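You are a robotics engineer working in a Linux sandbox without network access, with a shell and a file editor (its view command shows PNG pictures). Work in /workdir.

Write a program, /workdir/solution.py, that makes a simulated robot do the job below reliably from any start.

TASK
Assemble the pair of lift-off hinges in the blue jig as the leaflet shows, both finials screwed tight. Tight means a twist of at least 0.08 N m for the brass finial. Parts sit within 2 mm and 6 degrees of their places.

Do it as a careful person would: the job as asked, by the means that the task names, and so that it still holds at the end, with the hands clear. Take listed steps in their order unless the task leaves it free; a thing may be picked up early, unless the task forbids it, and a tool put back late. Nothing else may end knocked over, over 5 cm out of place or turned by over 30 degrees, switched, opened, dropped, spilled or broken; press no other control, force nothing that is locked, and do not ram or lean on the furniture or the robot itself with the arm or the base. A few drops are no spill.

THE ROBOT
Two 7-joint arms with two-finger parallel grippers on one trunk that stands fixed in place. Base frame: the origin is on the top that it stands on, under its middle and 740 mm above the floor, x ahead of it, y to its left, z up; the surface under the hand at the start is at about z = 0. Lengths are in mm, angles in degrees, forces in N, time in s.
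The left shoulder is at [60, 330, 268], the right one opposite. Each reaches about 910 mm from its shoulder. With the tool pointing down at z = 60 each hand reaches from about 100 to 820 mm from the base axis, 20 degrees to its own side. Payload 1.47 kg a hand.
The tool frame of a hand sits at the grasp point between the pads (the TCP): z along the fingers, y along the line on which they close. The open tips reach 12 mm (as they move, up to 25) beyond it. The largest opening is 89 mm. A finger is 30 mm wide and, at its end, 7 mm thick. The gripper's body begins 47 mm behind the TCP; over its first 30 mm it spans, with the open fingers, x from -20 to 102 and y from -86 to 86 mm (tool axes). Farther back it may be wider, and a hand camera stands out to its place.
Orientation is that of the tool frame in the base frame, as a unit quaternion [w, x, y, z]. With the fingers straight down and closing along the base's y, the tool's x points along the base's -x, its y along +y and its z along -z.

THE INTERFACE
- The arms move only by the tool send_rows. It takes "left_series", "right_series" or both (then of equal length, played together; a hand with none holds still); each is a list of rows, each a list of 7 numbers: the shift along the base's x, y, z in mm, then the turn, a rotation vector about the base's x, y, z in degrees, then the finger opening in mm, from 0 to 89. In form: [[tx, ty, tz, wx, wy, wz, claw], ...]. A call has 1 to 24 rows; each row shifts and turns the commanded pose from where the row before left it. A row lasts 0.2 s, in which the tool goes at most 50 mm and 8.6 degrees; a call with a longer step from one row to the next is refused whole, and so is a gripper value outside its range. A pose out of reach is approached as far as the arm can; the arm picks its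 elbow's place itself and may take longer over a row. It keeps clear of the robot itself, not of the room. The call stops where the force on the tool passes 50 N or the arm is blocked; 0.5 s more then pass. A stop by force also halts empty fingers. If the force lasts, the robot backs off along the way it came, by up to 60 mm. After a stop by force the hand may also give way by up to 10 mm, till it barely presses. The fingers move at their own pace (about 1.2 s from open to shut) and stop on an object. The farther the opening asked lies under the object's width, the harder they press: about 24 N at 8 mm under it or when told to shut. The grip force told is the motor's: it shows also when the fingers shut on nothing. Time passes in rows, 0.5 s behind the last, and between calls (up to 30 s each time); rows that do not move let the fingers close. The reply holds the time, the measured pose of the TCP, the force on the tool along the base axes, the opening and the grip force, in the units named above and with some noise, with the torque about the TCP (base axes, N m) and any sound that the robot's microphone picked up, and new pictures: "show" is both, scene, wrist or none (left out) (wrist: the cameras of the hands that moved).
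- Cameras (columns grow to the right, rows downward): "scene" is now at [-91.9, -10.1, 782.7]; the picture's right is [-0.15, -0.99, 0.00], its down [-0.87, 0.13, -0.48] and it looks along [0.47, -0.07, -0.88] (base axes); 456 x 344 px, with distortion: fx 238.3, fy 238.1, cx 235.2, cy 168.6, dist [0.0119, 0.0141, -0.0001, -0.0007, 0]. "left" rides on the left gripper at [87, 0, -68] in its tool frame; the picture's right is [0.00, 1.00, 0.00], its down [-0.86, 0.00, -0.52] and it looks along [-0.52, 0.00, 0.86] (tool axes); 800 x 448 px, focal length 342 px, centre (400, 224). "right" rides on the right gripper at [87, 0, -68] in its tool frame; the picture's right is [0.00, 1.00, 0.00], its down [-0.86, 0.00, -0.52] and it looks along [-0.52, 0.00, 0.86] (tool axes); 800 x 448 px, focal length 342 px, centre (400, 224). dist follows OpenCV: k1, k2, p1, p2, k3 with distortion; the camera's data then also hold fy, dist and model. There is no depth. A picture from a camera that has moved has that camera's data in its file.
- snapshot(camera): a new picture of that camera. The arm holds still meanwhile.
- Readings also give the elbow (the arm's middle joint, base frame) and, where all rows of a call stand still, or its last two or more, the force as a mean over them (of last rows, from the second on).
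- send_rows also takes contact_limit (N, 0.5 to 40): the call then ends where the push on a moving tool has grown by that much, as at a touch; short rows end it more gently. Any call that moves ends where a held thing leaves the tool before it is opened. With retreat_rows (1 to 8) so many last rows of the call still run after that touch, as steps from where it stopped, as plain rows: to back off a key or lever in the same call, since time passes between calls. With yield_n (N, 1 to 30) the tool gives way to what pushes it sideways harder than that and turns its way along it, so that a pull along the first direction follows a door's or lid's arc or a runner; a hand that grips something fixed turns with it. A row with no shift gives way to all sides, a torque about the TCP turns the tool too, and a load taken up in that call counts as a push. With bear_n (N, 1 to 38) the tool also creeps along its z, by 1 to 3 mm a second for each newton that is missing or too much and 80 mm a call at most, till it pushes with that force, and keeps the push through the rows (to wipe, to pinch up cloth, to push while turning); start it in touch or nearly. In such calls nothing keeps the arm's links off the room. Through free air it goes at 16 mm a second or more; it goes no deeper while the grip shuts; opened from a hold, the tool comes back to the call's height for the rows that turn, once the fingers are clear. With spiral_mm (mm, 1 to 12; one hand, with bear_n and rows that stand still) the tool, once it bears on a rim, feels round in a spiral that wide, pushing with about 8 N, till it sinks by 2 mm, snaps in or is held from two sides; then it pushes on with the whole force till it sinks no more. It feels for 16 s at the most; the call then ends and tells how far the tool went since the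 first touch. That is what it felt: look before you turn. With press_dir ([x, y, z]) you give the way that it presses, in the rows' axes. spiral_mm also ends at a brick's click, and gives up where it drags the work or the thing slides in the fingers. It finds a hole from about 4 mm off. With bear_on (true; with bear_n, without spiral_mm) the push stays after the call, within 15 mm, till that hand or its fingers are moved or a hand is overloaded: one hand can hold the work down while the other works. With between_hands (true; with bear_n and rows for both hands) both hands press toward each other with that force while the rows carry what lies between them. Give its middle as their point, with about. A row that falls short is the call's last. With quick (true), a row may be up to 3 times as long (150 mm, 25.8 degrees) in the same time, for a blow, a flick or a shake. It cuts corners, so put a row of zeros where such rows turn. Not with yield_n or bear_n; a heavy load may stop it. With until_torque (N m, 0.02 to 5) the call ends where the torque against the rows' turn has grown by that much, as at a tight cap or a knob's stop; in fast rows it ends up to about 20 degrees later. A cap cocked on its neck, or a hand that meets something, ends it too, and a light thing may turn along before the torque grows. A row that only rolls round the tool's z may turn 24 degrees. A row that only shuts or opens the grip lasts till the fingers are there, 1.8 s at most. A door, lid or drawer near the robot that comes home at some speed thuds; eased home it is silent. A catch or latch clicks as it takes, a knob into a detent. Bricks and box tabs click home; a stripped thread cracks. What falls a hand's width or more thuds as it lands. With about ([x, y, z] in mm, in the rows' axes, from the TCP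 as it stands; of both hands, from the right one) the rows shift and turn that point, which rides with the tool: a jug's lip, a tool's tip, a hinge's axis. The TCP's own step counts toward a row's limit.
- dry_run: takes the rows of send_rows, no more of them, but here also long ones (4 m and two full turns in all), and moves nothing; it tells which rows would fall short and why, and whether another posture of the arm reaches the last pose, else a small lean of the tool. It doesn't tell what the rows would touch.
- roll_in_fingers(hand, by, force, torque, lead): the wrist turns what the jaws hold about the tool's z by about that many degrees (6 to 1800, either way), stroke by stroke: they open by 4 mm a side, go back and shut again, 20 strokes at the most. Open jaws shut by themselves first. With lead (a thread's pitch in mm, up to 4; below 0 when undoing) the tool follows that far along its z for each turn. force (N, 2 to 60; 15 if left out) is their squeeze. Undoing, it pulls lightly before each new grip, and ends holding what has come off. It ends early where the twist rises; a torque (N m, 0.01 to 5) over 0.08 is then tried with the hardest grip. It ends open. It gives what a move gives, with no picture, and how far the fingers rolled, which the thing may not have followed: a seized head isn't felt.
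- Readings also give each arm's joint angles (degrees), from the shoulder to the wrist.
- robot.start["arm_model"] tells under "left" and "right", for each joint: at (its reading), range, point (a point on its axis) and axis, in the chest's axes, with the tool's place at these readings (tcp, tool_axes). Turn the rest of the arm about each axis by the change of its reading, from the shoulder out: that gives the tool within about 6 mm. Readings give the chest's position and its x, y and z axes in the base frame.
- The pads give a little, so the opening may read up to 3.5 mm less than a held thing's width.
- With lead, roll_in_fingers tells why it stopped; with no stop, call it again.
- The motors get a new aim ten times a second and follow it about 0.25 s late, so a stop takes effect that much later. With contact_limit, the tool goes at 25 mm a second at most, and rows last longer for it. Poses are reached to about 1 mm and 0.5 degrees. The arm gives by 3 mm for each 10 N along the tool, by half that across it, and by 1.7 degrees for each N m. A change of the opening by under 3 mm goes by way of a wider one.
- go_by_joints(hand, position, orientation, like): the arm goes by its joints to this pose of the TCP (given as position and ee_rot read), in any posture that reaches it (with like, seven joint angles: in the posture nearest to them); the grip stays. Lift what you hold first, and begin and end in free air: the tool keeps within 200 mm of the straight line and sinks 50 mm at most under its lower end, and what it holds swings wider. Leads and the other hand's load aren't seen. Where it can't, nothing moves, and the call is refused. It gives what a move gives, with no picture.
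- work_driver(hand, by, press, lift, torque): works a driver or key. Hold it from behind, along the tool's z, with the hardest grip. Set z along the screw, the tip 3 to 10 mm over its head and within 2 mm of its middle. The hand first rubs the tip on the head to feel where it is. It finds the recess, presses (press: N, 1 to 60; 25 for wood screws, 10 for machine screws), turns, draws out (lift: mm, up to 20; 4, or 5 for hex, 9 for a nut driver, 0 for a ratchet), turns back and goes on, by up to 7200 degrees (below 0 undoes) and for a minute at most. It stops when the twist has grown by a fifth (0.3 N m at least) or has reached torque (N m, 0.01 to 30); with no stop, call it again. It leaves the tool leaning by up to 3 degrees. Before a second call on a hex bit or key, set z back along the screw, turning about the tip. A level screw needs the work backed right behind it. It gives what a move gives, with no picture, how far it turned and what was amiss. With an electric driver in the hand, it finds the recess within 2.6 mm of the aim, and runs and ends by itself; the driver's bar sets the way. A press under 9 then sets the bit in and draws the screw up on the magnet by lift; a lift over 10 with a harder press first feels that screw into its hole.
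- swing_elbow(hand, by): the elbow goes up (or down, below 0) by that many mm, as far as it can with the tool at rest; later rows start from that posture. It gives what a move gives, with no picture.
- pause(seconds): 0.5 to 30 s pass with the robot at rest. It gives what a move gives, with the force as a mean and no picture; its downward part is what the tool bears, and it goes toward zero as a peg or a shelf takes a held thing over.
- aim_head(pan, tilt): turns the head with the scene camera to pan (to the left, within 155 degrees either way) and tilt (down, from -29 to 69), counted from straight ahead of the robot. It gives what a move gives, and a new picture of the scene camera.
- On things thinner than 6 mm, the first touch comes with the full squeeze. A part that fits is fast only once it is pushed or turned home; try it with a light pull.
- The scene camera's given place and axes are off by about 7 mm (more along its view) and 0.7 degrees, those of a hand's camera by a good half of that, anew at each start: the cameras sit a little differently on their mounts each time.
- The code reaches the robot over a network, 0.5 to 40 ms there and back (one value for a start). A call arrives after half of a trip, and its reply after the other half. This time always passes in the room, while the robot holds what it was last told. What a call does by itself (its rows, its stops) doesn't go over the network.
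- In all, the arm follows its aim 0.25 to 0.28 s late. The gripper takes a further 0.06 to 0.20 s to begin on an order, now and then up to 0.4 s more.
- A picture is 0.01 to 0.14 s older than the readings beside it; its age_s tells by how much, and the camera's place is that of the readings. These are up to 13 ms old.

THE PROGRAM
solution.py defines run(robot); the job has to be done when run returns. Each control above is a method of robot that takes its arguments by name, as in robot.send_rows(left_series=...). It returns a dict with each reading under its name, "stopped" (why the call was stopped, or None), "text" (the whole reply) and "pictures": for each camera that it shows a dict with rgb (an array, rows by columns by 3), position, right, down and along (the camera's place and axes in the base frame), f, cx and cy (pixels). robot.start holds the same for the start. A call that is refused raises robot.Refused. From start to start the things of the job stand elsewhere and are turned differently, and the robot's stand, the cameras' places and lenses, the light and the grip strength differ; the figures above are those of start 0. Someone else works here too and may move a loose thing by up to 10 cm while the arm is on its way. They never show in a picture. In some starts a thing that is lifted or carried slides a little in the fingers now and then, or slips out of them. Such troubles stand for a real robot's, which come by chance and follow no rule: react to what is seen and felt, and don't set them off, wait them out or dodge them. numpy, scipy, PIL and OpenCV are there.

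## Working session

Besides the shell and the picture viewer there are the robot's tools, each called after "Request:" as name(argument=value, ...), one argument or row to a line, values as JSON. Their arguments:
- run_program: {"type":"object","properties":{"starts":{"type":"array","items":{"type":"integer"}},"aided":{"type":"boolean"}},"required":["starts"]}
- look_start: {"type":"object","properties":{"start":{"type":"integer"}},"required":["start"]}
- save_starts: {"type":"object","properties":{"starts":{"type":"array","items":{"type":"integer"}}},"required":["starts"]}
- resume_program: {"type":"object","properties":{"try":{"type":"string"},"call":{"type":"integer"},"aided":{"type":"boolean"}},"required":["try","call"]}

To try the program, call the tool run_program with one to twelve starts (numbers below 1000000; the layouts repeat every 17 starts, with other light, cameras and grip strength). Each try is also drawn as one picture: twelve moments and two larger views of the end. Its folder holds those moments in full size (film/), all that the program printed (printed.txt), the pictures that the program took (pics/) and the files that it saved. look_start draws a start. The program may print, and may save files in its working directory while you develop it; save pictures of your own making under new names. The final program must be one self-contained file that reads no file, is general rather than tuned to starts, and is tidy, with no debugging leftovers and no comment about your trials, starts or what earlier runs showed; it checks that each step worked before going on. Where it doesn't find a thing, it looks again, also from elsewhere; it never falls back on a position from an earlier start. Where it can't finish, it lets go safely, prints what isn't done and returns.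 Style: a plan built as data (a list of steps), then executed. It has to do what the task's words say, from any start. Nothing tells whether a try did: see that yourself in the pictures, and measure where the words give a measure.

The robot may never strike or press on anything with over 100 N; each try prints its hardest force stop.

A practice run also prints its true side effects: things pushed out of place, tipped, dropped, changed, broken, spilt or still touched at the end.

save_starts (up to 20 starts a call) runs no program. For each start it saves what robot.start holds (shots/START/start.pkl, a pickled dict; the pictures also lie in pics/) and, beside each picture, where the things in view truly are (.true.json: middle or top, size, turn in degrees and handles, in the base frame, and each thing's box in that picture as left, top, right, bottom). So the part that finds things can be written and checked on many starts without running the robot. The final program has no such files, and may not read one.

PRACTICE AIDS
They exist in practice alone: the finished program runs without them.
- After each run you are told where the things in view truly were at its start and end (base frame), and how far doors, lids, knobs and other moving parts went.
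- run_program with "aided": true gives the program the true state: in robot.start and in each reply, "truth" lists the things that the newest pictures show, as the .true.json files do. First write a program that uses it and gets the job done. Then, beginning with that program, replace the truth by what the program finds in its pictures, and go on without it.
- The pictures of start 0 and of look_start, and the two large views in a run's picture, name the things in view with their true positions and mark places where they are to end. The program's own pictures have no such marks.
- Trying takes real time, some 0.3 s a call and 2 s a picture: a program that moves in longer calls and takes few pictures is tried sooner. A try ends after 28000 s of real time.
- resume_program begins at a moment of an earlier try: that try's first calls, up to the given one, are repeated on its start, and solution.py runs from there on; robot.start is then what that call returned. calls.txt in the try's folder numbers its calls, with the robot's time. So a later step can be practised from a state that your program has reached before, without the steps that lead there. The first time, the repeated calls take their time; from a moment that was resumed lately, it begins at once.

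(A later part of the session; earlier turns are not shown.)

```bash
cd /workdir; ls; ls src dev; wc -l src/*.py; cat dev/mk.sh; cat dev/trace.py; cat src/10_geometry.py src/20_shapes.py
```

```text
dev
pics
runs
shots
solution.py
src
start0
dev:
arm0.py
base.py
cal1.py
common.py
crop.py
d1.py
d2.py
dims.py
e1.py
e10.py
e11.py
e12.py
e13.py
e2.py
e3.py
e4.py
e5.py
e6.py
e7.py
e8.py
e9.py
mk.sh
off.py
p1.py
p2.py
rect.py
s1.py
sfm.py
trace.py
zoom.py

src:
10_geometry.py
20_shapes.py
30_vision.py
40_search.py
50_arm.py
55_grasps.py
  228 src/10_geometry.py
  107 src/20_shapes.py
  211 src/30_vision.py
  106 src/40_search.py
  128 src/50_arm.py
   98 src/55_grasps.py
  878 total
cd /workdir; cat src/[1-5]*.py dev/trace.py dev/$1.py > solution.py; cat src/[1-5]*.py > /tmp/lib0.py

# ---- development tracing (not part of the final program)
import pickle, time
np.set_printoptions(suppress=True, precision=2, linewidth=200)
LOG=[]
_follow=Arm.follow
def follow(s,poses,**k):
    try: return _follow(s,poses,**k)
    finally:
        r=s.last; e=s.pose.p-poses[-1].p; sw,tw=swing_and_twist(s.pose.R)
        print(f"   {s.name[0]} t{r['time']} n{len(poses)} p{np.round(s.pose.p,1)} y{tw*s.side%360:.0f} l{norm(sw):.0f} e{np.round(e,1)} F{r[s.name+'_wrist_force']} w{s.opening} j7 {s.joints[6]:.0f} el{s.elbow[2]:.0f}",k or '',(s.stopped or '')[:150],{a:b for a,b in r.items() if not a.startswith(('left','right','chest','head','time','text','pictures','truth','stopped'))} or '')
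Arm.follow=follow
_read=Arm.read
def read(s,r): s.last=r; _read(s,r)
Arm.read=read
_View=View.__init__
def vinit(s,picture,calibration,opening=None):
    _View(s,picture,calibration,opening); s.index=len(LOG)
    LOG.append(dict(pic=picture,cal=calibration,opening=opening))
View.__init__=vinit
def savelog(**extra):
    pickle.dump(dict(views=[dict(pic=e['pic'],opening=e['opening'],mount=e['cal'].mount,shift=e['cal'].shift,cam=id(e['cal'])) for e in LOG],**extra),open('log.pkl','wb'))
def show(n,P): print(n,P.p.round(2).tolist(),P.R.round(3).tolist())
def brief(r): return ' | '.join(l for l in r['text'].splitlines() if not l.startswith(('left_','chest','head','right_joint','right_elbow','right joints','left joints')))
def truth(robot,names=None):
    r=robot.snapshot(camera='scene')
    for t in r.get('truth',[]):
        if names is None or any(n in t['name'] for n in names): print('   T',t['name'],t['centre'],t['yaw'],t['tilt'],t['foot_top_z'])
import functools
import itertools
import math

import cv2
import numpy as np
from scipy.spatial.transform import Rotation

X, Y, Z = np.eye(3)
HANDS = ("left", "right")


# ---------------------------------------------------------------- geometry

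def vec(*values):
    return np.array(values, float)


def unit(v):
    v = np.asarray(v, float)
    return v / np.maximum(np.linalg.norm(v, axis=-1, keepdims=True), 1e-9)


def norm(v):
    return float(np.linalg.norm(v))


def turn(axis, degrees):
    return Rotation.from_rotvec(unit(axis) * math.radians(degrees)).as_matrix()


def from_rotvec(degrees):
    return Rotation.from_rotvec(np.radians(degrees)).as_matrix()


def to_rotvec(R):
    return np.degrees(Rotation.from_matrix(R).as_rotvec())


def angle_between(a, b):
    return math.degrees(math.acos(np.clip(unit(a) @ unit(b), -1, 1)))


def rotation_between(a, b):
    """The least rotation that takes the direction a to b."""
    return turn(np.cross(a, b) + 1e-9 * X, angle_between(a, b))


def axes_from(z, x):
    """The right-handed axes with this z, and with x as near to the given one as can be."""
    z = unit(z)
    y = np.cross(z, x)
    if norm(y) < 1e-6:
        y = np.cross(z, np.roll(z, 1) + vec(0.1, 0.2, 0.3))
    y = unit(y)
    return np.column_stack([np.cross(y, z), y, z])


class Pose:
    """A rigid placement: axes R and origin p."""

    def __init__(self, R=None, p=(0, 0, 0)):
        self.R = np.eye(3) if R is None else np.array(R, float)
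        self.p = np.array(p, float)

    def __matmul__(self, other):
        return Pose(self.R @ other.R, self.R @ other.p + self.p)

    def inv(self):
        return Pose(self.R.T, -self.R.T @ self.p)

    def at(self, points):
        return np.asarray(points, float) @ self.R.T + self.p

    def local(self, points):
        return (np.asarray(points, float) - self.p) @ self.R

    def shifted(self, by):
        return Pose(self.R, self.p + by)

    def nudged(self, step):
        """Moved by three lengths and three angles in its own axes."""
        return self @ Pose(from_rotvec(step[3:]), step[:3])

    def step_to(self, other):
        between = self.inv() @ other
        return np.r_[between.p, to_rotvec(between.R)]

    def toward(self, other, share):
        spin = to_rotvec(other.R @ self.R.T)
        return Pose(from_rotvec(spin * share) @ self.R, self.p + (other.p - self.p) * share)


class Shape:
    """A rigid thing: the edges that pictures show of it, and the solids that it is made of."""

    def __init__(self):
        self.lines, self.circles, self.rods, self.domes, self.boxes = [], [], [], [], []

    def bounds(self):
        spans = [*self.boxes, *(((-r, -r, z0), (r, r, z1)) for z0, z1, r in self.rods),
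                 *(((-r, -r, z - r), (r, r, z + r)) for z, r in self.domes)]
        return np.min([lo for lo, _ in spans], axis=0), np.max([hi for _, hi in spans], axis=0)

    @property
    def middle(self):
        return np.mean(self.bounds, axis=0)

    def skin(self):
        """300 points spread evenly over the surface, and for each its share of the area, along the normal."""
        lo, hi = self.bounds
        depth = norm(hi - lo) / 100
        points = np.random.default_rng(0).uniform(lo - depth, hi + depth, (200000, 3))
        gap = self.distance(points)
        points, gap = (values[(gap > 0) & (gap < depth)][:12000] for values in (points, gap))
        normals = unit(np.stack([self.distance(points + 0.01 * axis) - gap for axis in (X, Y, Z)], -1))
        points = points - normals * gap[:, None]
        keys, nearest, owner, chosen = np.c_[points, 3 * depth * normals], np.full(len(points), np.inf), 0, []
        for i in range(300):
            chosen.append(nearest.argmax())
            apart = ((keys - keys[chosen[-1]]) ** 2).sum(axis=1)
            owner, nearest = np.where(apart < nearest, i, owner), np.minimum(apart, nearest)
        areas = np.stack([np.bincount(owner, normals[:, axis], 300) for axis in range(3)], -1)
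        return points[chosen], areas / len(points)

    def probes(self):
        """Points along the edges of the solids, for telling how near they come to other solids."""
        wire = Shape()
        for lo, hi in self.boxes:
            wire.box(lo, hi)
        for z0, z1, radius in self.rods:
            for z in np.linspace(z0, z1, 2 + int((z1 - z0) / max(radius, 8))):
                wire.circle((0, 0, z), radius)
        for (z, radius), axis in itertools.product(self.domes, (X, Y)):
            wire.circle((0, 0, z), radius, axis)
        spacing = np.clip(np.ptp(self.bounds, axis=0).max() / 20, 3, 6)
        return np.vstack([wire.outline(X, spacing)[0], *(end for line in wire.lines for end in line)])

    def loop(self, *corners):
        self.lines += [(vec(*a), vec(*b)) for a, b in zip(corners, corners[1:] + corners[:1])]

    def box(self, a, b, edges="all"):
        lo, hi = np.minimum(a, b).astype(float), np.maximum(a, b).astype(float)
        self.boxes.append((lo, hi))
        ring = [(lo[0], lo[1]), (hi[0], lo[1]), (hi[0], hi[1]), (lo[0], hi[1])]
        if edges:
            self.loop(*[(x, y, hi[2]) for x, y in ring])
        if edges == "all":
            self.loop(*[(x, y, lo[2]) for x, y in ring])
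            self.lines += [(vec(x, y, lo[2]), vec(x, y, hi[2])) for x, y in ring]

    def circle(self, centre, radius, axis=Z):
        self.circles.append((vec(*centre), radius, axes_from(axis, X)))

    def rod(self, z0, z1, radius, rims):
        """A cylinder round the shape's z axis; rims are the circles at both ends, as (radius, depth)."""
        sunk = max(depth for _, depth in rims)
        self.rods.append((z0 + sunk, z1 - sunk, radius))
        for rim, depth in rims:
            self.circle((0, 0, z0 + depth), rim)
            self.circle((0, 0, z1 - depth), rim)

    def outline(self, eye, spacing):
        """Points and tangents on all edges and silhouettes, as seen from eye (own axes)."""
        lines = list(self.lines)
        reach = max(norm(eye[:2]), 1e-6)
        for z0, z1, radius in self.rods:
            spread = math.acos(min(radius / reach, 1.0))
            for side in (-spread, spread):
                a = math.atan2(eye[1], eye[0]) + side
                foot = vec(radius * math.cos(a), radius * math.sin(a), 0)
                lines.append((foot + z0 * Z, foot + z1 * Z))
        circles = list(self.circles)
        for z, radius in self.domes:
            sight = eye - z * Z
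            near = radius / norm(sight)
            circles.append((z * Z + sight * near ** 2, radius * math.sqrt(1 - near ** 2), axes_from(sight, X)))
        points, tangents = [], []
        for a, b in lines:
            count = max(1, int(norm(b - a) / spacing + 0.37))
            points.append(a + np.outer((np.arange(count) + 0.5) / count, b - a))
            tangents.append(np.tile(unit(b - a), (count, 1)))
        for centre, radius, axes in circles:
            count = max(8, int(2 * math.pi * radius / spacing + 0.37))
            a = np.arange(count) * 2 * math.pi / count
            points.append(centre + radius * np.c_[np.cos(a), np.sin(a)] @ axes[:, :2].T)
            tangents.append(np.c_[-np.sin(a), np.cos(a)] @ axes[:, :2].T)
        return np.vstack(points), np.vstack(tangents)

    def hides(self, points, eye, swell=-0.2):
        """Which points lie behind one of the solids, grown by swell, as seen from eye (own axes)."""
        sight = eye - points
        sight = np.where(np.abs(sight) < 1e-9, 1e-9, sight)
        hidden = np.zeros(len(points), bool)

        def slab(lo, hi, columns):
            a = (lo - swell - points[:, columns]) / sight[:, columns]
            b = (hi + swell - points[:, columns]) / sight[:, columns]
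            return np.minimum(a, b).max(axis=1), np.maximum(a, b).min(axis=1)

        def round_span(offset, direction, radius):
            aa = (direction ** 2).sum(axis=1)
            middle = -(offset * direction).sum(axis=1) / aa
            half = np.sqrt(np.maximum(middle ** 2 - ((offset ** 2).sum(axis=1) - (radius + swell) ** 2) / aa, 0))
            return middle - half, middle + half

        spans = [slab(lo, hi, slice(0, 3)) for lo, hi in self.boxes]
        for z0, z1, radius in self.rods:
            (a, b), (c, d) = slab(z0, z1, slice(2, 3)), round_span(points[:, :2], sight[:, :2], radius)
            spans.append((np.maximum(a, c), np.minimum(b, d)))
        spans += [round_span(points - z * Z, sight, radius) for z, radius in self.domes]
        for enter, leave in spans:
            hidden |= np.maximum(enter, 0) < np.minimum(leave, 1) - 1e-9
        return hidden

    def distance(self, points):
        """The signed distance of points (own axes) from the solids."""
        def boxed(q):
            return np.linalg.norm(np.maximum(q, 0), axis=-1) + np.minimum(q.max(axis=-1), 0)

        gaps = [boxed(np.maximum(lo - points, points - hi)) for lo, hi in self.boxes]
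        radial, height = np.hypot(points[..., 0], points[..., 1]), points[..., 2]
        gaps += [boxed(np.stack([radial - r, np.maximum(z0 - height, height - z1)], -1)) for z0, z1, r in self.rods]
        gaps += [np.hypot(radial, height - z) - r for z, r in self.domes]
        return np.min(gaps, axis=0)


# ---------------------------------------------------------------- the things of the job (mm)
# The jig's axes: x across it, y along it to the left. A part's z is its axis as assembled,
# from its lower end; a leaf's x points from the knuckle to the plate.

JIG_TOP, BLOCK_TOP, STATION = 10.0, 24.0, 66.0
KNUCKLE, LEAF_HEIGHT, RING_HEIGHT, PIN_LENGTH = 47.0, 100.0, 6.0, 76.0


def slotted_blocks(shape, side, floor, top, walls, slots, pockets):
    for spans, gap in ((slots, 4.2), (pockets, 10.2)):
        for (y0, y1), half in itertools.product(spans, (1, -1)):
            shape.box((half * gap, side * y0, floor), (half * 17, side * y1, top), "top")
    for y0, y1 in walls:
        shape.box((-17, side * y0, floor), (17, side * y1, top), "top")


def jig_shape():
    shape = Shape()
    shape.box((-36, -149.9, 0.8), (36, 149.9, 9.3))
    for side in (1, -1):
        slotted_blocks(shape, side, 9, 28, [(18.3, 23.8), (118.2, 123.6)], [(25.5, 55.8), (76.2, 116.5)], [(57.5, 74.5)])
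        for x in (-26, 26):
            shape.box((x - 6, side * 134, 9), (x + 6, side * 146, 16), None)
    return shape


def rack_shape(side):
    shape = Shape()
    shape.box((-27.8, -87.7, 0.8), (27.8, 87.7, 7.6))
    slotted_blocks(shape, side, 7, 36.5, [(-77.4, -71.9), (-9.9, -4.4), (18.4, 23.9), (75.8, 81.4)],
                   [(-51.7, -11.5), (25.6, 55.8)], [(-70.1, -53.3), (57.4, 74.2)])
    return shape


def block_shape(side):
    shape = Shape()
    shape.box((-20.1, -70.1, 0.8), (20.1, 70.1, BLOCK_TOP))
    shape.circle((0, side * 45, BLOCK_TOP), 4)
    return shape


def leaf_shape(knuckle_from, width, hole_columns):
    shape = Shape()
    shape.rod(knuckle_from, knuckle_from + KNUCKLE, 8, [(8, 0.5), (7.5, 0), (5.3, 0), (4.2, 1.1)])
    shape.box((8.2, -1.5, 0), (width, 1.5, LEAF_HEIGHT))
    outer, inner = hole_columns
    for (x, z), y in itertools.product(((outer, 12), (inner, 37), (inner, 63), (outer, 88)), (1.5, -1.5)):
        shape.circle((x, y, z), 2, Y)
    return shape


def pin_shape():
    shape = Shape()
    shape.rod(0, PIN_LENGTH, 3.9, [(3.9, 0.9), (3, 0)])
    return shape


def ring_shape():
    shape = Shape()
    shape.rod(0, RING_HEIGHT, 7.9, [(7.9, 0.1), (4.5, 0)])
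    return shape


def finial_shape():
    shape = Shape()
    shape.rod(0, 6, 3.3, [(3, 0)])
    shape.rod(5, 19, 8.3, [(8.3, 0.8)])
    shape.domes.append((19, 7.5))
    return shape


def solid(boxes=(), rods=()):
    shape = Shape()
    shape.rods = list(rods)
    for a, b in boxes:
        shape.box(a, b)
    return shape


SHAPES = {"frame leaf": leaf_shape(0, 50, (38, 29)), "door leaf": leaf_shape(53, 40, (30, 22)),
          "pin": pin_shape(), "ring": ring_shape(), "finial": finial_shape(),
          "jig": jig_shape(), "leaflet": solid([((0, -210, 0), (1.5, 210, 297))])}
FIXTURES = ("jig", "rack", "block")
COLOURS = {"frame leaf": "steel", "door leaf": "steel", "pin": "steel", "ring": "brass", "finial": "brass",
           "jig": "blue", "leaflet": "paper"}


def tip_reach(opening):
    """How far the finger tips stand beyond the TCP: the fingers swing on 55 mm links."""
    return math.sqrt(55 ** 2 - ((min(opening, 89) - 18) / 2) ** 2) - 30


@functools.lru_cache(maxsize=None)
def hand_shape(opening, whole=True):
    """The fingers with their links and, for the whole hand, its body, camera and wrist, in the tool's axes."""
    tip, half, boxes = tip_reach(opening), opening / 2, [((-20, -50, -80), (20, 50, -47))]
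    for s in (1, -1):
        boxes += [((-15.5, s * half, tip - 40), (15.5, s * (half + 7), tip)),
                  ((-10, s * half, tip - 40), (10, s * (half + 13), tip - 14)),
                  ((-17, s * (half + 2), tip - 54), (17, s * (half + 20), tip - 36)),
                  ((-17, s * (half + 8), -75), (17, s * (half + 35), tip - 50))]
    if not whole:
        return solid(boxes)
    boxes += [((-40, -62, -150), (40, 62, -77)), ((-62, -35, -145), (-30, 35, -92)), ((40, -46, -105), (106, 46, -50))]
    return solid(boxes, [(-325, -150, 55)])
```

```bash
cd /workdir; cat src/30_vision.py src/40_search.py
```

```text
# ---------------------------------------------------------------- pictures, and fitting shapes to them

MOUNT = Pose(turn(Z, 90) @ turn(X, -31.14), (86.69, 0, -67.91))   # a hand camera's design place on the tool


class Calibration:
    """What a camera's given pose is off by: on its mount, and as a shift against the arm's own readings."""

    def __init__(self):
        self.mount = np.zeros(6)
        self.shift = np.zeros(3)


class View:
    """One picture with its camera."""

    def __init__(self, picture, calibration, opening=None):
        self.rgb = np.asarray(picture["rgb"])
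        axes = np.column_stack([picture["right"], picture["down"], picture["along"]])
        self.given = Pose(Rotation.from_matrix(axes).as_matrix(), picture["position"])
        self.focal = vec(picture["f"], picture.get("fy", picture["f"]))
        self.centre = vec(picture["cx"], picture["cy"]) - 0.5
        self.size = vec(*self.rgb.shape[1::-1])
        self.calibration = calibration
        self.opening = opening

    @property
    def camera(self):
        return self.given.nudged(self.calibration.mount).shifted(self.calibration.shift)

    @property
    def tool(self):
        """Where the hand that bears the camera stood."""
        return (self.given @ MOUNT.inv()).shifted(self.calibration.shift)

    def features(self):
        """Brightness and two colour differences, in which edges are sought."""
        tone = (self.rgb.astype(np.float32) / 255 + 0.01) ** 0.6
        red, green, blue = tone[..., 0], tone[..., 1], tone[..., 2]
        return np.dstack([cv2.GaussianBlur(tone.mean(axis=2), (0, 0), 0.6),
                          cv2.GaussianBlur(red - blue, (0, 0), 1.0) * 0.6,
                          cv2.GaussianBlur(green - (red + blue) / 2, (0, 0), 1.0) * 0.6])

    def patches(self, level):
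        """For each patch of 4 x 4 pixels, the point behind it at this height."""
        return self.on_level(np.stack(np.meshgrid(*(np.arange(1.5, size, 4) for size in self.size)), -1), level)

    def uncovered(self, bodies, level=0.0):
        points = self.patches(level)
        return self.sees(points.reshape(-1, 3), bodies, 0).reshape(points.shape[:2])

    def colours(self):
        """For each colour, how well each pixel fits it, from -1 to 1. The table top serves as white balance."""
        red, green, blue = np.moveaxis(np.log(cv2.GaussianBlur(self.rgb.astype(np.float32), (0, 0), 0.8) + 4), -1, 0)
        tones, floor = np.dstack([blue - red, green - (red + blue) / 2, green]), self.patches(0)
        table = (np.abs(floor[..., 0] - 275) < 145) & (np.abs(floor[..., 1]) < 600) & self.uncovered([])
        cool, yellow, light = np.moveaxis(tones - np.median(tones[2::4, 2::4][table | ~table.any()], axis=0), -1, 0)
        grey = np.minimum((cool - 0.18) / 0.07, (0.7 - cool) / 0.1)
        fits = {"steel": np.minimum(grey, (light + 0.5) / 0.2), "paper": np.minimum(grey + 0.5, (light - 0.3) / 0.1),
                "brass": np.minimum((yellow - 0.16) / 0.06, (-cool - 0.15) / 0.15), "blue": (cool - 0.8) / 0.15}
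        return {name: np.clip(values, -1, 1).astype(np.float16) for name, values in fits.items()}

    def evidence(self, colour, free):
        """The fit to a colour on the free patches, and 0 elsewhere."""
        free = cv2.erode(free.astype(np.uint8), np.ones((3, 3), np.uint8), borderValue=0)
        return self.colours[colour] * cv2.resize(free, self.rgb.shape[1::-1], interpolation=cv2.INTER_NEAREST)

    def pick(self, image, points):
        column, row = np.moveaxis(np.clip(self.project(points) + 0.5, 0, self.size - 1).astype(int), -1, 0)
        return image[row, column].astype(np.float32)

    def project(self, points):
        q = self.camera.local(points)
        return q[..., :2] / np.maximum(q[..., 2:], 1.0) * self.focal + self.centre

    def rays(self, pixels):
        flat = (np.asarray(pixels, float) - self.centre) / self.focal
        return unit(np.concatenate([flat, np.ones(flat.shape[:-1] + (1,))], -1) @ self.camera.R.T)

    def on_level(self, pixels, z):
        """Where the rays through these pixels meet the height z."""
        rays, eye = self.rays(pixels), self.camera.p
        return eye + rays * ((z - eye[2]) / np.minimum(rays[..., 2:], -0.05))

    def sees(self, points, others=(), margin=6):
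        """Which points are in the picture, and hidden neither by the fingers nor by the other bodies."""
        camera, pixels = self.camera, self.project(points)
        seen = (camera.local(points)[:, 2] > 25) & np.all((pixels > margin) & (pixels < self.size - margin), axis=1)
        screens = [(body.shape, body.pose, -0.2) for body in others]
        if self.opening is not None:
            screens.append((hand_shape(round(self.opening), False), self.tool, -0.3))
        for shape, pose, swell in screens:
            if seen.any():
                seen[seen] = ~shape.hides(pose.local(points[seen]), pose.local(camera.p), swell)
        return seen

    def find_edges(self, pixels, normals, reach):
        """For each pixel, the offset along its normal to the likeliest edge, and that edge's contrast."""
        steps = np.arange(-reach - 1, reach + 1.01, 0.5)
        profile = 0
        for aside in (-1.5, 0, 1.5):
            start = pixels + aside * normals[:, ::-1] * (-1, 1)
            at = (start[:, None] + steps[None, :, None] * normals[:, None]).astype(np.float32)
            profile = profile + cv2.remap(self.features, at[..., 0], at[..., 1], cv2.INTER_CUBIC,
                                          borderMode=cv2.BORDER_REPLICATE) / 3
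        slope, steps = np.linalg.norm(profile[:, 2:] - profile[:, :-2], axis=2), steps[1:-1]
        inner = slope[:, 1:-1]
        peaks = (inner > slope[:, :-2]) & (inner >= slope[:, 2:])
        merit = peaks * np.sqrt(inner) * np.exp(-0.5 * (steps[1:-1] / (0.6 * reach)) ** 2)
        best, row = merit.argmax(axis=1) + 1, np.arange(len(pixels))
        before, peak, after = slope[row, best - 1], slope[row, best], slope[row, best + 1]
        found = merit.max(axis=1) > 0
        offset = steps[best] + 0.25 * (before - after) / np.minimum(before - 2 * peak + after, -1e-9)
        return offset * found, peak * found


FREE = (20, 20, 20, 20, 20, 20)


class Body:
    """A shape at a place. slack: how far a fit may move it, as three lengths and three angles in its own axes."""

    def __init__(self, kind, shape, pose, slack=FREE):
        self.kind, self.shape, self.pose, self.slack = kind, shape, pose, vec(*slack)
        self.support = 0.0       # the share of its visible outline that the last fit found edges for
        self.cover = 0.0         # how much of its colour the pictures show inside its silhouette
        self.merit = 0.0         # how well edges and colour together bear out its pose

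    @property
    def middle(self):
        return self.pose.at(self.shape.middle)

    @property
    def heights(self):
        return self.pose.at(self.shape.probes)[:, 2]

    def gap(self, points):
        return self.shape.distance(self.pose.local(points))

    def moved(self, pose, slack=None):
        return Body(self.kind, self.shape, pose, self.slack if slack is None else slack)

    def room(self, others, enough=15.0):
        """How far it stays from the nearest of the other bodies, up to enough."""
        least = enough
        for other in others:
            if other.gap(self.middle) - norm(np.ptp(self.shape.bounds, axis=0)) / 2 < least:
                for a, b in ((self, other), (other, self)):
                    points, (lo, hi) = (b.pose.inv() @ a.pose).at(a.shape.probes), b.shape.bounds
                    points = points[np.all((points > lo - enough) & (points < hi + enough), axis=1)]
                    least = min(least, b.shape.distance(points).min(initial=least))
        return least


def match_edges(body, view, others, reach, spacing):
    """Outline points of the body, the picture edges near them, and how the two draw apart as a point moves."""
    camera = view.camera
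    points, tangents = body.shape.outline(body.pose.local(camera.p), spacing)
    points, tangents = body.pose.at(points), tangents @ body.pose.R.T
    seen = view.sees(points, [body, *others])
    points, tangents = points[seen], tangents[seen]
    pixels = view.project(points)
    along = view.project(points + 0.1 * tangents) - pixels
    across_view = np.linalg.norm(along, axis=1) * camera.local(points)[:, 2] > 0.02 * view.focal[0]
    if across_view.sum() < 4:
        return None
    points, pixels, normals = points[across_view], pixels[across_view], unit(along[across_view])[:, ::-1] * (1, -1)
    offset, contrast = view.find_edges(pixels, normals, reach)
    q = camera.local(points)
    gain = np.c_[normals, -(normals * q[:, :2]).sum(axis=1) / q[:, 2]] * view.focal[0] / q[:, 2:]
    return points, gain @ camera.R.T, offset, contrast


def fit(bodies, views, reaches=(6, 4, 2, 2), others=(), calibrations=(), spacing=2.0):
    """Moves the bodies, and corrects the given calibrations, till outlines lie on the pictures' edges."""
    size = 6 * len(bodies) + 6 * len(calibrations)
    slack = np.concatenate([body.slack for body in bodies] + [(3, 3, 3, 0.5, 0.5, 0.5)] * len(calibrations))
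    stiffness, starts, degree = 1 / slack ** 2, [body.pose for body in bodies], math.pi / 180
    for reach in reaches:
        rows, offsets, contrasts, owners = [np.zeros((0, size))], [[]], [[]], [[]]
        for view, (i, body) in itertools.product(views, enumerate(bodies)):
            match = match_edges(body, view, [b for b in (*bodies, *others) if b is not body], reach, spacing)
            if match is None:
                continue
            points, gain, offset, contrast = match
            row = np.zeros((len(points), size))
            row[:, 6 * i:6 * i + 6] = np.c_[gain @ body.pose.R, np.cross(points - body.pose.p, gain) @ body.pose.R * degree]
            if view.calibration in calibrations:
                at, camera = 6 * (len(bodies) + calibrations.index(view.calibration)), view.camera
                row[:, at:at + 6] = -np.c_[gain @ camera.R, np.cross(points - camera.p, gain) @ camera.R * degree]
            for pile, item in ((rows, row), (offsets, offset), (contrasts, contrast), (owners, np.full(len(row), i))):
                pile.append(item)
        rows, offset, contrast, owner = np.vstack(rows), *map(np.concatenate, (offsets, contrasts, owners))
        moved = np.concatenate([start.step_to(body.pose) for start, body in zip(starts, bodies)]
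                               + [calibration.mount for calibration in calibrations])
        trust, step = (contrast / (contrast + 0.024)) ** 2 * (contrast > 0.006), np.zeros(size)
        for softness in np.geomspace(0.6 * reach, 0.2 * reach, 8):
            weight = trust / (1 + ((offset - rows @ step) / softness) ** 2)
            normal = rows.T @ (rows * weight[:, None]) + np.diag(stiffness)
            step = np.linalg.solve(normal, rows.T @ (weight * offset) - stiffness * moved)
        for i, body in enumerate(bodies):
            body.pose = body.pose.nudged(step[6 * i:6 * i + 6])
        for i, calibration in enumerate(calibrations, len(bodies)):
            calibration.mount = calibration.mount + step[6 * i:6 * i + 6]
    hit = np.clip(contrast / 0.02 - 0.25, 0, 1) * np.exp(-0.5 * ((offset - rows @ step) / 0.8) ** 2)
    for i, body in enumerate(bodies):
        body.support = hit[owner == i].sum() / max((owner == i).sum(), 12)


# ---------------------------------------------------------------- finding things by colour and outline

class Search:
    """Looks for a kind of thing in some views, past the bodies that are already known."""

    def __init__(self, kind, views, known, spot=None):
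        self.kind, self.shape, self.random = kind, SHAPES[kind], np.random.default_rng(1)
        self.near = [] if spot is None else [body for body in known if body.gap(spot) < 90]
        if spot is not None:
            views = [view for view in views if view.sees(spot[None])[0]]
            views = sorted(views, key=lambda view: norm(view.camera.p - spot))[:5]
        self.views, self.maps = views, []
        for view in views:
            free = view.uncovered([body for body in known if body.kind not in FIXTURES])
            if self.near:
                free &= view.uncovered([body for body in self.near if body.kind in FIXTURES], spot[2] + 4)
            self.maps.append(view.evidence(COLOURS[kind], free))

    def spots(self, lo, hi, cell=3.0):
        """The middles of the patches between two corners on whose colour the views agree, largest first."""
        grid = np.stack(np.meshgrid(*(np.arange(a, b + 1, step) for a, b, step in zip(lo, hi, (cell, cell, 2 * cell))),
                                    indexing="ij"), -1)
        votes = [view.pick(image, grid) for view, image in zip(self.views, self.maps)]
        agreed = np.sum(votes, axis=0) / (np.count_nonzero(votes, axis=0) + 0.7 * (len(votes) > 1) + 1e-3)
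        plan = cv2.morphologyEx((agreed.max(axis=2) > 0.45).astype(np.uint8), cv2.MORPH_CLOSE, np.ones((3, 3), np.uint8))
        count, labels, stats, _ = cv2.connectedComponentsWithStats(plan)
        least = 0.2 * np.prod(np.sort(np.diff(self.shape.bounds, axis=0)[0])[1:]) / cell ** 2
        weight = np.maximum(agreed - 0.3, 0) ** 2
        return [np.average(grid[labels == i].reshape(-1, 3), axis=0, weights=weight[labels == i].ravel())
                for i in 1 + np.argsort(-stats[1:, cv2.CC_STAT_AREA]) if stats[i, cv2.CC_STAT_AREA] >= least]

    def cover(self, turns, middles):
        """For many poses at once: the colour evidence inside the silhouettes, and their size."""
        points, areas = self.shape.skin
        points = (points - self.shape.middle) @ turns.transpose(0, 2, 1) + middles[:, None]
        areas = areas @ turns.transpose(0, 2, 1)
        total, size = np.zeros((2, len(turns)))
        for view, image in zip(self.views, self.maps):
            values, sight = view.pick(image, points), (view.camera.p - middles) / 250
            seen = np.maximum(areas @ (sight / (sight ** 2).sum(axis=1, keepdims=True) ** 1.5)[:, :, None], 0)[..., 0]
            total, size = total + (values * seen).sum(axis=1), size + (np.abs(values) * seen).sum(axis=1)
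        return total - size * 0.03 * np.maximum(-points[..., 2].min(axis=1), 0), size

    def climb(self, turns, middles, spread, keep=12):
        """Improves the best of these poses by random steps; spread is their first size along and about the base's axes."""
        best = np.argsort(-self.cover(turns, middles)[0])[:keep]
        turns, middles = turns[best], middles[best]
        for scale in np.geomspace(1, 0.15, 16):
            steps = self.random.normal(size=(len(turns), 24, 6)) * spread * scale
            steps *= self.random.random(steps.shape) < 0.45
            steps[:, 0] = 0
            turns = from_rotvec(steps[..., 3:].reshape(-1, 3)) @ np.repeat(turns, 24, axis=0)
            middles = (middles[:, None] + steps[..., :3]).reshape(-1, 3)
            scores = self.cover(turns, middles)[0].reshape(-1, 24)
            best = (scores.argmax(axis=1) + 24 * np.arange(len(scores)))[np.argsort(-scores.max(axis=1))]
            turns, middles = turns[best], middles[best]
        return [Pose(R, middle - R @ self.shape.middle) for R, middle in zip(turns, middles)]

    def standing(self, middle, reach, yaws, axes):
        """Likely poses of a big thing that stands on the table within reach of middle, turned by up to yaws."""
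        offsets = self.random.uniform(-1, 1, (1500, 3)) * (*reach, 0)
        turns = from_rotvec(np.outer(self.random.uniform(-yaws, yaws, 1500), Z)) @ axes
        return self.climb(turns, middle + offsets, vec(*np.multiply(reach, 0.15), 0, 0, 0, 0.2 * yaws), 5)

    def judge(self, pose, reaches=(4, 2, 2), slack=FREE):
        """The thing fitted to the edges from this pose on, with a merit that is near 1 where it really lies."""
        body = Body(self.kind, self.shape, pose, slack)
        fit([body], self.views, reaches, self.near, spacing=1.5)
        total, size = self.cover(body.pose.R[None], body.middle[None])
        body.merit, body.cover = body.support * (3 + total[0] / (size[0] + 0.01)) / 4, max(total[0], 1e-6)
        return body

    def at_rest(self, body):
        """A round part fitted anew as standing or lying squarely on what is under it, where it nearly does."""
        axis = body.pose.R[:, 2]
        if abs(axis[2]) > 0.85:
            R, slack = axes_from(Z, X), (5, 5, 0.01, 0.01, 0.01, 0.01)
        else:
            R, slack = axes_from(axis * (1, 1, 0), Z), (0.01, 5, 5, 20, 0.01, 0.01)
        pose = Pose(R, body.middle - R @ self.shape.middle)
        points = pose.at(self.shape.probes)
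        foot = points[points[:, 2] < points[:, 2].min() + 0.5]
        drop = min([foot[:, 2].min(), *(other.gap(foot + 3 * Z).max() - 3 for other in self.near if other.kind in FIXTURES)])
        return [self.judge(pose.shifted(-drop * Z), slack=slack)] if abs(drop) < 4 else []

    def part_at(self, spot):
        """The likeliest way in which a part lies at this spot."""
        span, middle = np.ptp(self.shape.bounds, axis=0).max(), self.shape.middle
        turns = Rotation.random(1500, self.random).as_matrix()
        middles = spot + self.random.normal(size=(1500, 3)) * (1 + span / 40)
        poses = self.climb(turns, middles, vec(*[2 + span / 20] * 3, 18, 18, 18))
        flips = [turn(axis, 180) for axis in {"ring": (), "pin": (), "finial": (X,)}.get(self.kind, (X, Y, Z))]
        poses[1:1] = [poses[0] @ Pose(flip, middle - flip @ middle) for flip in flips]
        axes, distinct = [0, 2] if "leaf" in self.kind else [2], []
        for pose in poses:
            if all(max(angle_between(pose.R[:, i], other.R[:, i]) for i in axes) > 25 for other in distinct):
                distinct.append(pose)
        bodies = [self.judge(pose, (3 + span // 12, 3 + span // 30, 3, 2, 2)) for pose in distinct[:6]]
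        if self.kind == "finial":
            bodies = [body for body in bodies if body.pose.R[2, 2] > -0.5] or bodies
        ranked = [(body.merit * body.cover, body) for body in bodies]
        if "leaf" not in self.kind:
            ranked += [(1.15 * rest.merit * rest.cover, rest) for body in bodies for rest in self.at_rest(body)]
        return max(ranked, key=lambda pair: pair[0])[1]
```

```bash
cd /workdir; cat src/50_arm.py src/55_grasps.py
```

```text
# ---------------------------------------------------------------- one arm

DOWN = np.diag([-1.0, 1, -1])
SHOULDER = vec(60, 330, 268)


class Trouble(Exception):
    """Something did not go as planned."""


def attitude(yaw, lean=0.0):
    """Tool axes with the fingers down, turned by yaw, and leaning so that they point to the camera's side."""
    return turn(Z, yaw) @ turn(Y, lean) @ DOWN


def swing_and_twist(R):
    """Tool axes as a rotation vector that tips the fingers from the vertical, and a yaw."""
    swing = to_rotvec(rotation_between(-Z, R[:, 2]))
    level = from_rotvec(-swing) @ R @ DOWN
    return swing, math.degrees(math.atan2(level[1, 0], level[0, 0]))


class Arm:
    def __init__(self, robot, name):
        self.robot, self.name, self.side = robot, name, 1 if name == "left" else -1
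        self.calibration, self.camera_gaps = Calibration(), []
        self.load, self.hold = None, None      # the body in the fingers, and its pose in the tool's axes
        self.read(robot.start)
        self.aim, self.claw = self.pose, min(self.opening, 89.0)

    def read(self, reply):
        w, x, y, z = reply[self.name + "_ee_rot"]
        self.pose = Pose(Rotation.from_quat([x, y, z, w]).as_matrix(), reply[self.name + "_position"])
        self.opening, self.joints = reply[self.name + "_width"], reply[self.name + "_joint angles"]
        self.elbow, self.stopped = vec(*reply[self.name + "_elbow"]), reply["stopped"]
        if self.load:
            self.load.pose = self.pose @ self.hold

    def wrist(self, pose):
        """Where the wrist stands from the shoulder: ahead, to the outer side, and above."""
        return pose.at((0, 0, -270)) * (1, self.side, 1) - SHOULDER

    def bearing(self, pose):
        ahead, outward, _ = self.wrist(pose)
        return math.degrees(math.atan2(-outward, ahead))

    def strain(self, pose):
        """A guess at how awkward a pose is for the arm; above 1 it may be out of reach."""
        (swing, yaw), wrist = swing_and_twist(pose.R), self.wrist(pose)
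        roll = (yaw * self.side + 0.6 * self.bearing(pose) + 10) % 360 - 180
        return ((roll / 160) ** 4 + (norm(swing) / 90) ** 2
                + max(240 - norm(wrist[:2]), 0) / 100 + max(norm(wrist) - 540, 0) / 70)

    def bodies(self, pose, opening=None):
        """The hand and its load with the TCP at this pose."""
        hand = Body("hand", hand_shape(round(self.opening if opening is None else opening)), pose)
        return [hand, self.load.moved(pose @ self.hold)] if self.load else [hand]

    def sweep(self, path, step=40.0, spin=8.0, other_way=False):
        """The poses, one for each row, along a path. Wide turns go the way that the last joint has room for."""
        poses, roll = [self.aim], self.joints[6]
        for goal in path:
            start = poses[-1]
            (swing, yaw), (end_swing, end_yaw) = swing_and_twist(start.R), swing_and_twist(goal.R)
            roll += 0.6 * (self.bearing(goal) - self.bearing(start))
            twist = (end_yaw - yaw + 180) % 360 - 180
            if abs(twist) > 25:
                ways = sorted((twist, twist - math.copysign(360, twist)), key=lambda way: abs(roll + self.side * way))
                twist = ways[other_way]
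            roll += self.side * twist
            count = max(1, math.ceil(norm(goal.p - start.p) / step), math.ceil(math.hypot(norm(end_swing - swing), twist) / spin))
            for share in np.arange(1, count + 1) / count:
                R = from_rotvec(swing + (end_swing - swing) * share) @ attitude(yaw + twist * share)
                poses.append(Pose(R, start.p + (goal.p - start.p) * share))
        return poses[1:]

    def rows(self, poses):
        return [[*map(float, b.p - a.p), *map(float, to_rotvec(b.R @ a.R.T)), float(self.claw)]
                for a, b in zip([self.aim, *poses], poses)]

    def can_follow(self, poses):
        corners = poses[::-math.ceil(len(poses) / 24)][::-1]
        try:
            return "every row is in reach" in self.robot.dry_run(**{self.name + "_series": self.rows(corners)})["text"]
        except self.robot.Refused:
            return False

    def follow(self, poses, **options):
        """Sends the rows. Tells whether all of them ran."""
        for first in range(0, len(poses), 24):
            batch = poses[first:first + 24]
            self.read(self.robot.send_rows(**{self.name + "_series": self.rows(batch)}, **options))
            miss = self.pose.step_to(batch[-1])
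            if not self.stopped and (norm(miss[:3]) > 10 or norm(miss[3:]) > 5):
                self.stopped = f"the {self.name} arm fell short of its aim"
            self.aim = self.pose if self.stopped else batch[-1]
            if self.load and self.opening < 1.2:
                lost, self.load = self.load, None
                raise Trouble(f"the {lost.kind} has slipped out of the {self.name} hand")
            if self.stopped:
                return False
        return True

    def move(self, *path, step=40.0):
        if not self.follow(self.sweep(path, step)):
            raise Trouble(self.stopped)

    def feel(self, goal, force, step=3.0):
        """Goes slowly toward goal. Tells whether a touch ended the way."""
        return not self.follow(self.sweep([goal], step, 2.0), contact_limit=force)

    def creep(self, goal, trust=0.0):
        """A slow move through free air, after which the aim is corrected by this share of the arm's error."""
        if self.feel(goal, 7, 5):
            raise Trouble(f"the {self.name} hand met something on its way")
        self.aim = self.aim.toward(self.pose, trust)

    def grip(self, opening):
        self.claw = opening
        self.follow([self.aim])

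    def look(self):
        view = View(self.robot.snapshot(camera=self.name)["pictures"][self.name], self.calibration, self.opening)
        self.camera_gaps.append(self.pose.p - (view.given @ MOUNT.inv()).p)
        self.calibration.shift = np.mean(self.camera_gaps, axis=0)
        return view


# ---------------------------------------------------------------- ways to take hold of a part

FIT, PASS, STAND, SHIFT = range(4)     # what a grasp is good for: assembly, a change of hands, standing a part up, moving it

# From its upper end: where the TCP is on a part's x axis, how far down its z axis the tips come, and the width there.
FROM_ABOVE = {"frame leaf": (29, 72, 3), "door leaf": (26, 72, 3), "pin": (0, 56, 7.8),
              "ring": (0, 1.3, 15.8), "finial": (0, 9, 16.6)}
# From its side: places along its z axis with the x of both sides there, and how far past them the tips may come.
ACROSS = {"door leaf": ([(25, 8.2, 40), (33, 8.2, 40), (17, 8.2, 40), (62, -8, 40), (74, -8, 40)], (5, 1.4)),
          "frame leaf": ([(25, -8, 50), (35, -8, 50), (66, 8.2, 50), (80, 8.2, 50)], (5, 1.4)),
          "pin": ([(18, -3.9, 3.9), (8, -3.9, 3.9), (38, -3.9, 3.9)], (3.4,)),
          "ring": ([(3, -7.9, 7.9), (8, -7.9, 7.9)], (7, 4)),
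          "finial": ([(z, -8.3, 8.3) for z in (12, 9, 15, 18, 20, 22)], (7.3, 5, 3))}


class Grasp:
    def __init__(self, use, tool, part_pose, width, cost):
        self.use, self.tool, self.part_pose, self.width, self.cost = use, tool, part_pose, width, cost
        self.hold = tool.inv() @ part_pose
        self.opening = width + (12 if width > 25 else 17 if width > 5 else 21)


def flipped(part_pose, kind):
    middle = SHAPES[kind].middle
    return part_pose @ Pose(turn(X, 180), middle - turn(X, 180) @ middle)


def tool_from_above(kind, spin=0):
    """The tool's pose in the axes of a part that it holds for assembly; with spin 0 the camera is on a leaf's knuckle side."""
    x, tips, width = FROM_ABOVE[kind]
    return Pose(attitude(spin), (x, 0, tips + tip_reach(width)))


def grasps_from_above(kind, pose):
    if pose.R[2, 2] < 0.5:
        return
    for spin in (0, 180) if "leaf" in kind else range(0, 360, 15):
        if "leaf" in kind:
            yield Grasp(FIT, pose @ tool_from_above(kind, spin), pose, FROM_ABOVE[kind][2], spin / 180)
        else:
            spun = Pose(axes_from(pose.R[:, 2], X) @ turn(Z, spin), pose.p)
            yield Grasp(FIT, spun @ tool_from_above(kind), spun, FROM_ABOVE[kind][2], 0)


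def grasps_by_the_plate(kind, pose):
    """Pinches for a leaf that stands on an edge."""
    normal = pose.R[:, 1]
    if "leaf" in kind and abs(normal[2]) < 0.75:
        down = unit(-Z + normal * normal[2])
        plate = pose.at([(x, 0, z) for x in (24, 28) for z in (14, 50, 86)])
        for point, sense in itertools.product(plate, (1, -1)):
            yield Grasp(SHIFT, Pose(axes_from(down, sense * np.cross(normal, down)), point - 20 * down), pose, 3, 2)


def grasps_across(kind, pose):
    axis = pose.R[:, 2]
    if abs(axis[2]) > 0.93:
        return
    level = unit(np.cross(Z, axis))
    if "leaf" not in kind:
        pose = Pose(axes_from(axis, level), pose.p)
    level = level * np.sign(level @ pose.R[:, 0] + 1e-9)
    closing = unit(pose.R[:, 0] + (level - pose.R[:, 0]) * min(1, 12 / max(angle_between(level, pose.R[:, 0]), 1)))
    down = np.cross(closing, axis)
    down = down * -np.sign(down[2])
    places, depths = ACROSS[kind]
    for (rank, (z, *sides)), depth, lean, sense in itertools.product(enumerate(places), depths, range(-60, 61, 15), (1, -1)):
        contacts, width = pose.at([(x, 0, z) for x in sides]), sides[1] - sides[0]
        sine, cosine = math.sin(math.radians(lean)), math.cos(math.radians(lean))
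        forward = down * cosine - axis * sine
        corner = contacts.mean(axis=0) + down * (depth + abs(np.diff(contacts @ down)[0]) / 2)
        tips = corner - 15 * np.sign(lean) * (axis * cosine + down * sine)
        tool = Pose(axes_from(forward, sense * np.cross(closing, forward)), tips - forward * tip_reach(width))
        if forward[2] > -0.45:
            continue
        grasp = Grasp(SHIFT, tool, pose, width, 0.1 * rank + 0.05 * (depths[0] - depth))
        if kind in ("finial", "ring"):
            line = grasp.hold.at(np.outer(np.linspace(*((6, 18.5) if kind == "finial" else (0, 6)), 26), Z))
            gripped = np.mean((np.abs(line[:, 0]) < 15) & (line[:, 2] < tip_reach(width)))
            under = pose.local(tool.at(hand_shape(round(width)).probes))[:, 2].min()
            if gripped < 0.33:
                continue
            if lean >= 30 and (under > 0.5 or kind == "ring"):
                grasp.use = STAND
            grasp.cost = 2 * (1 - gripped) + 0.05 * (depths[0] - depth)
        else:
            if z < 36 and abs(lean) <= 15:
                grasp.use = PASS
            grasp.cost += 0.3 * (tool.R[:, 0] @ axis > 0) + abs(lean) / 30 * (1 + abs(z - 55) / 20)
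        yield grasp


def grasps_of(part):
    poses = [part.pose, flipped(part.pose, part.kind)] if part.kind in ("pin", "ring") else [part.pose]
    return [grasp for pose in poses for family in (grasps_from_above, grasps_across, grasps_by_the_plate)
            for grasp in family(part.kind, pose)]
```

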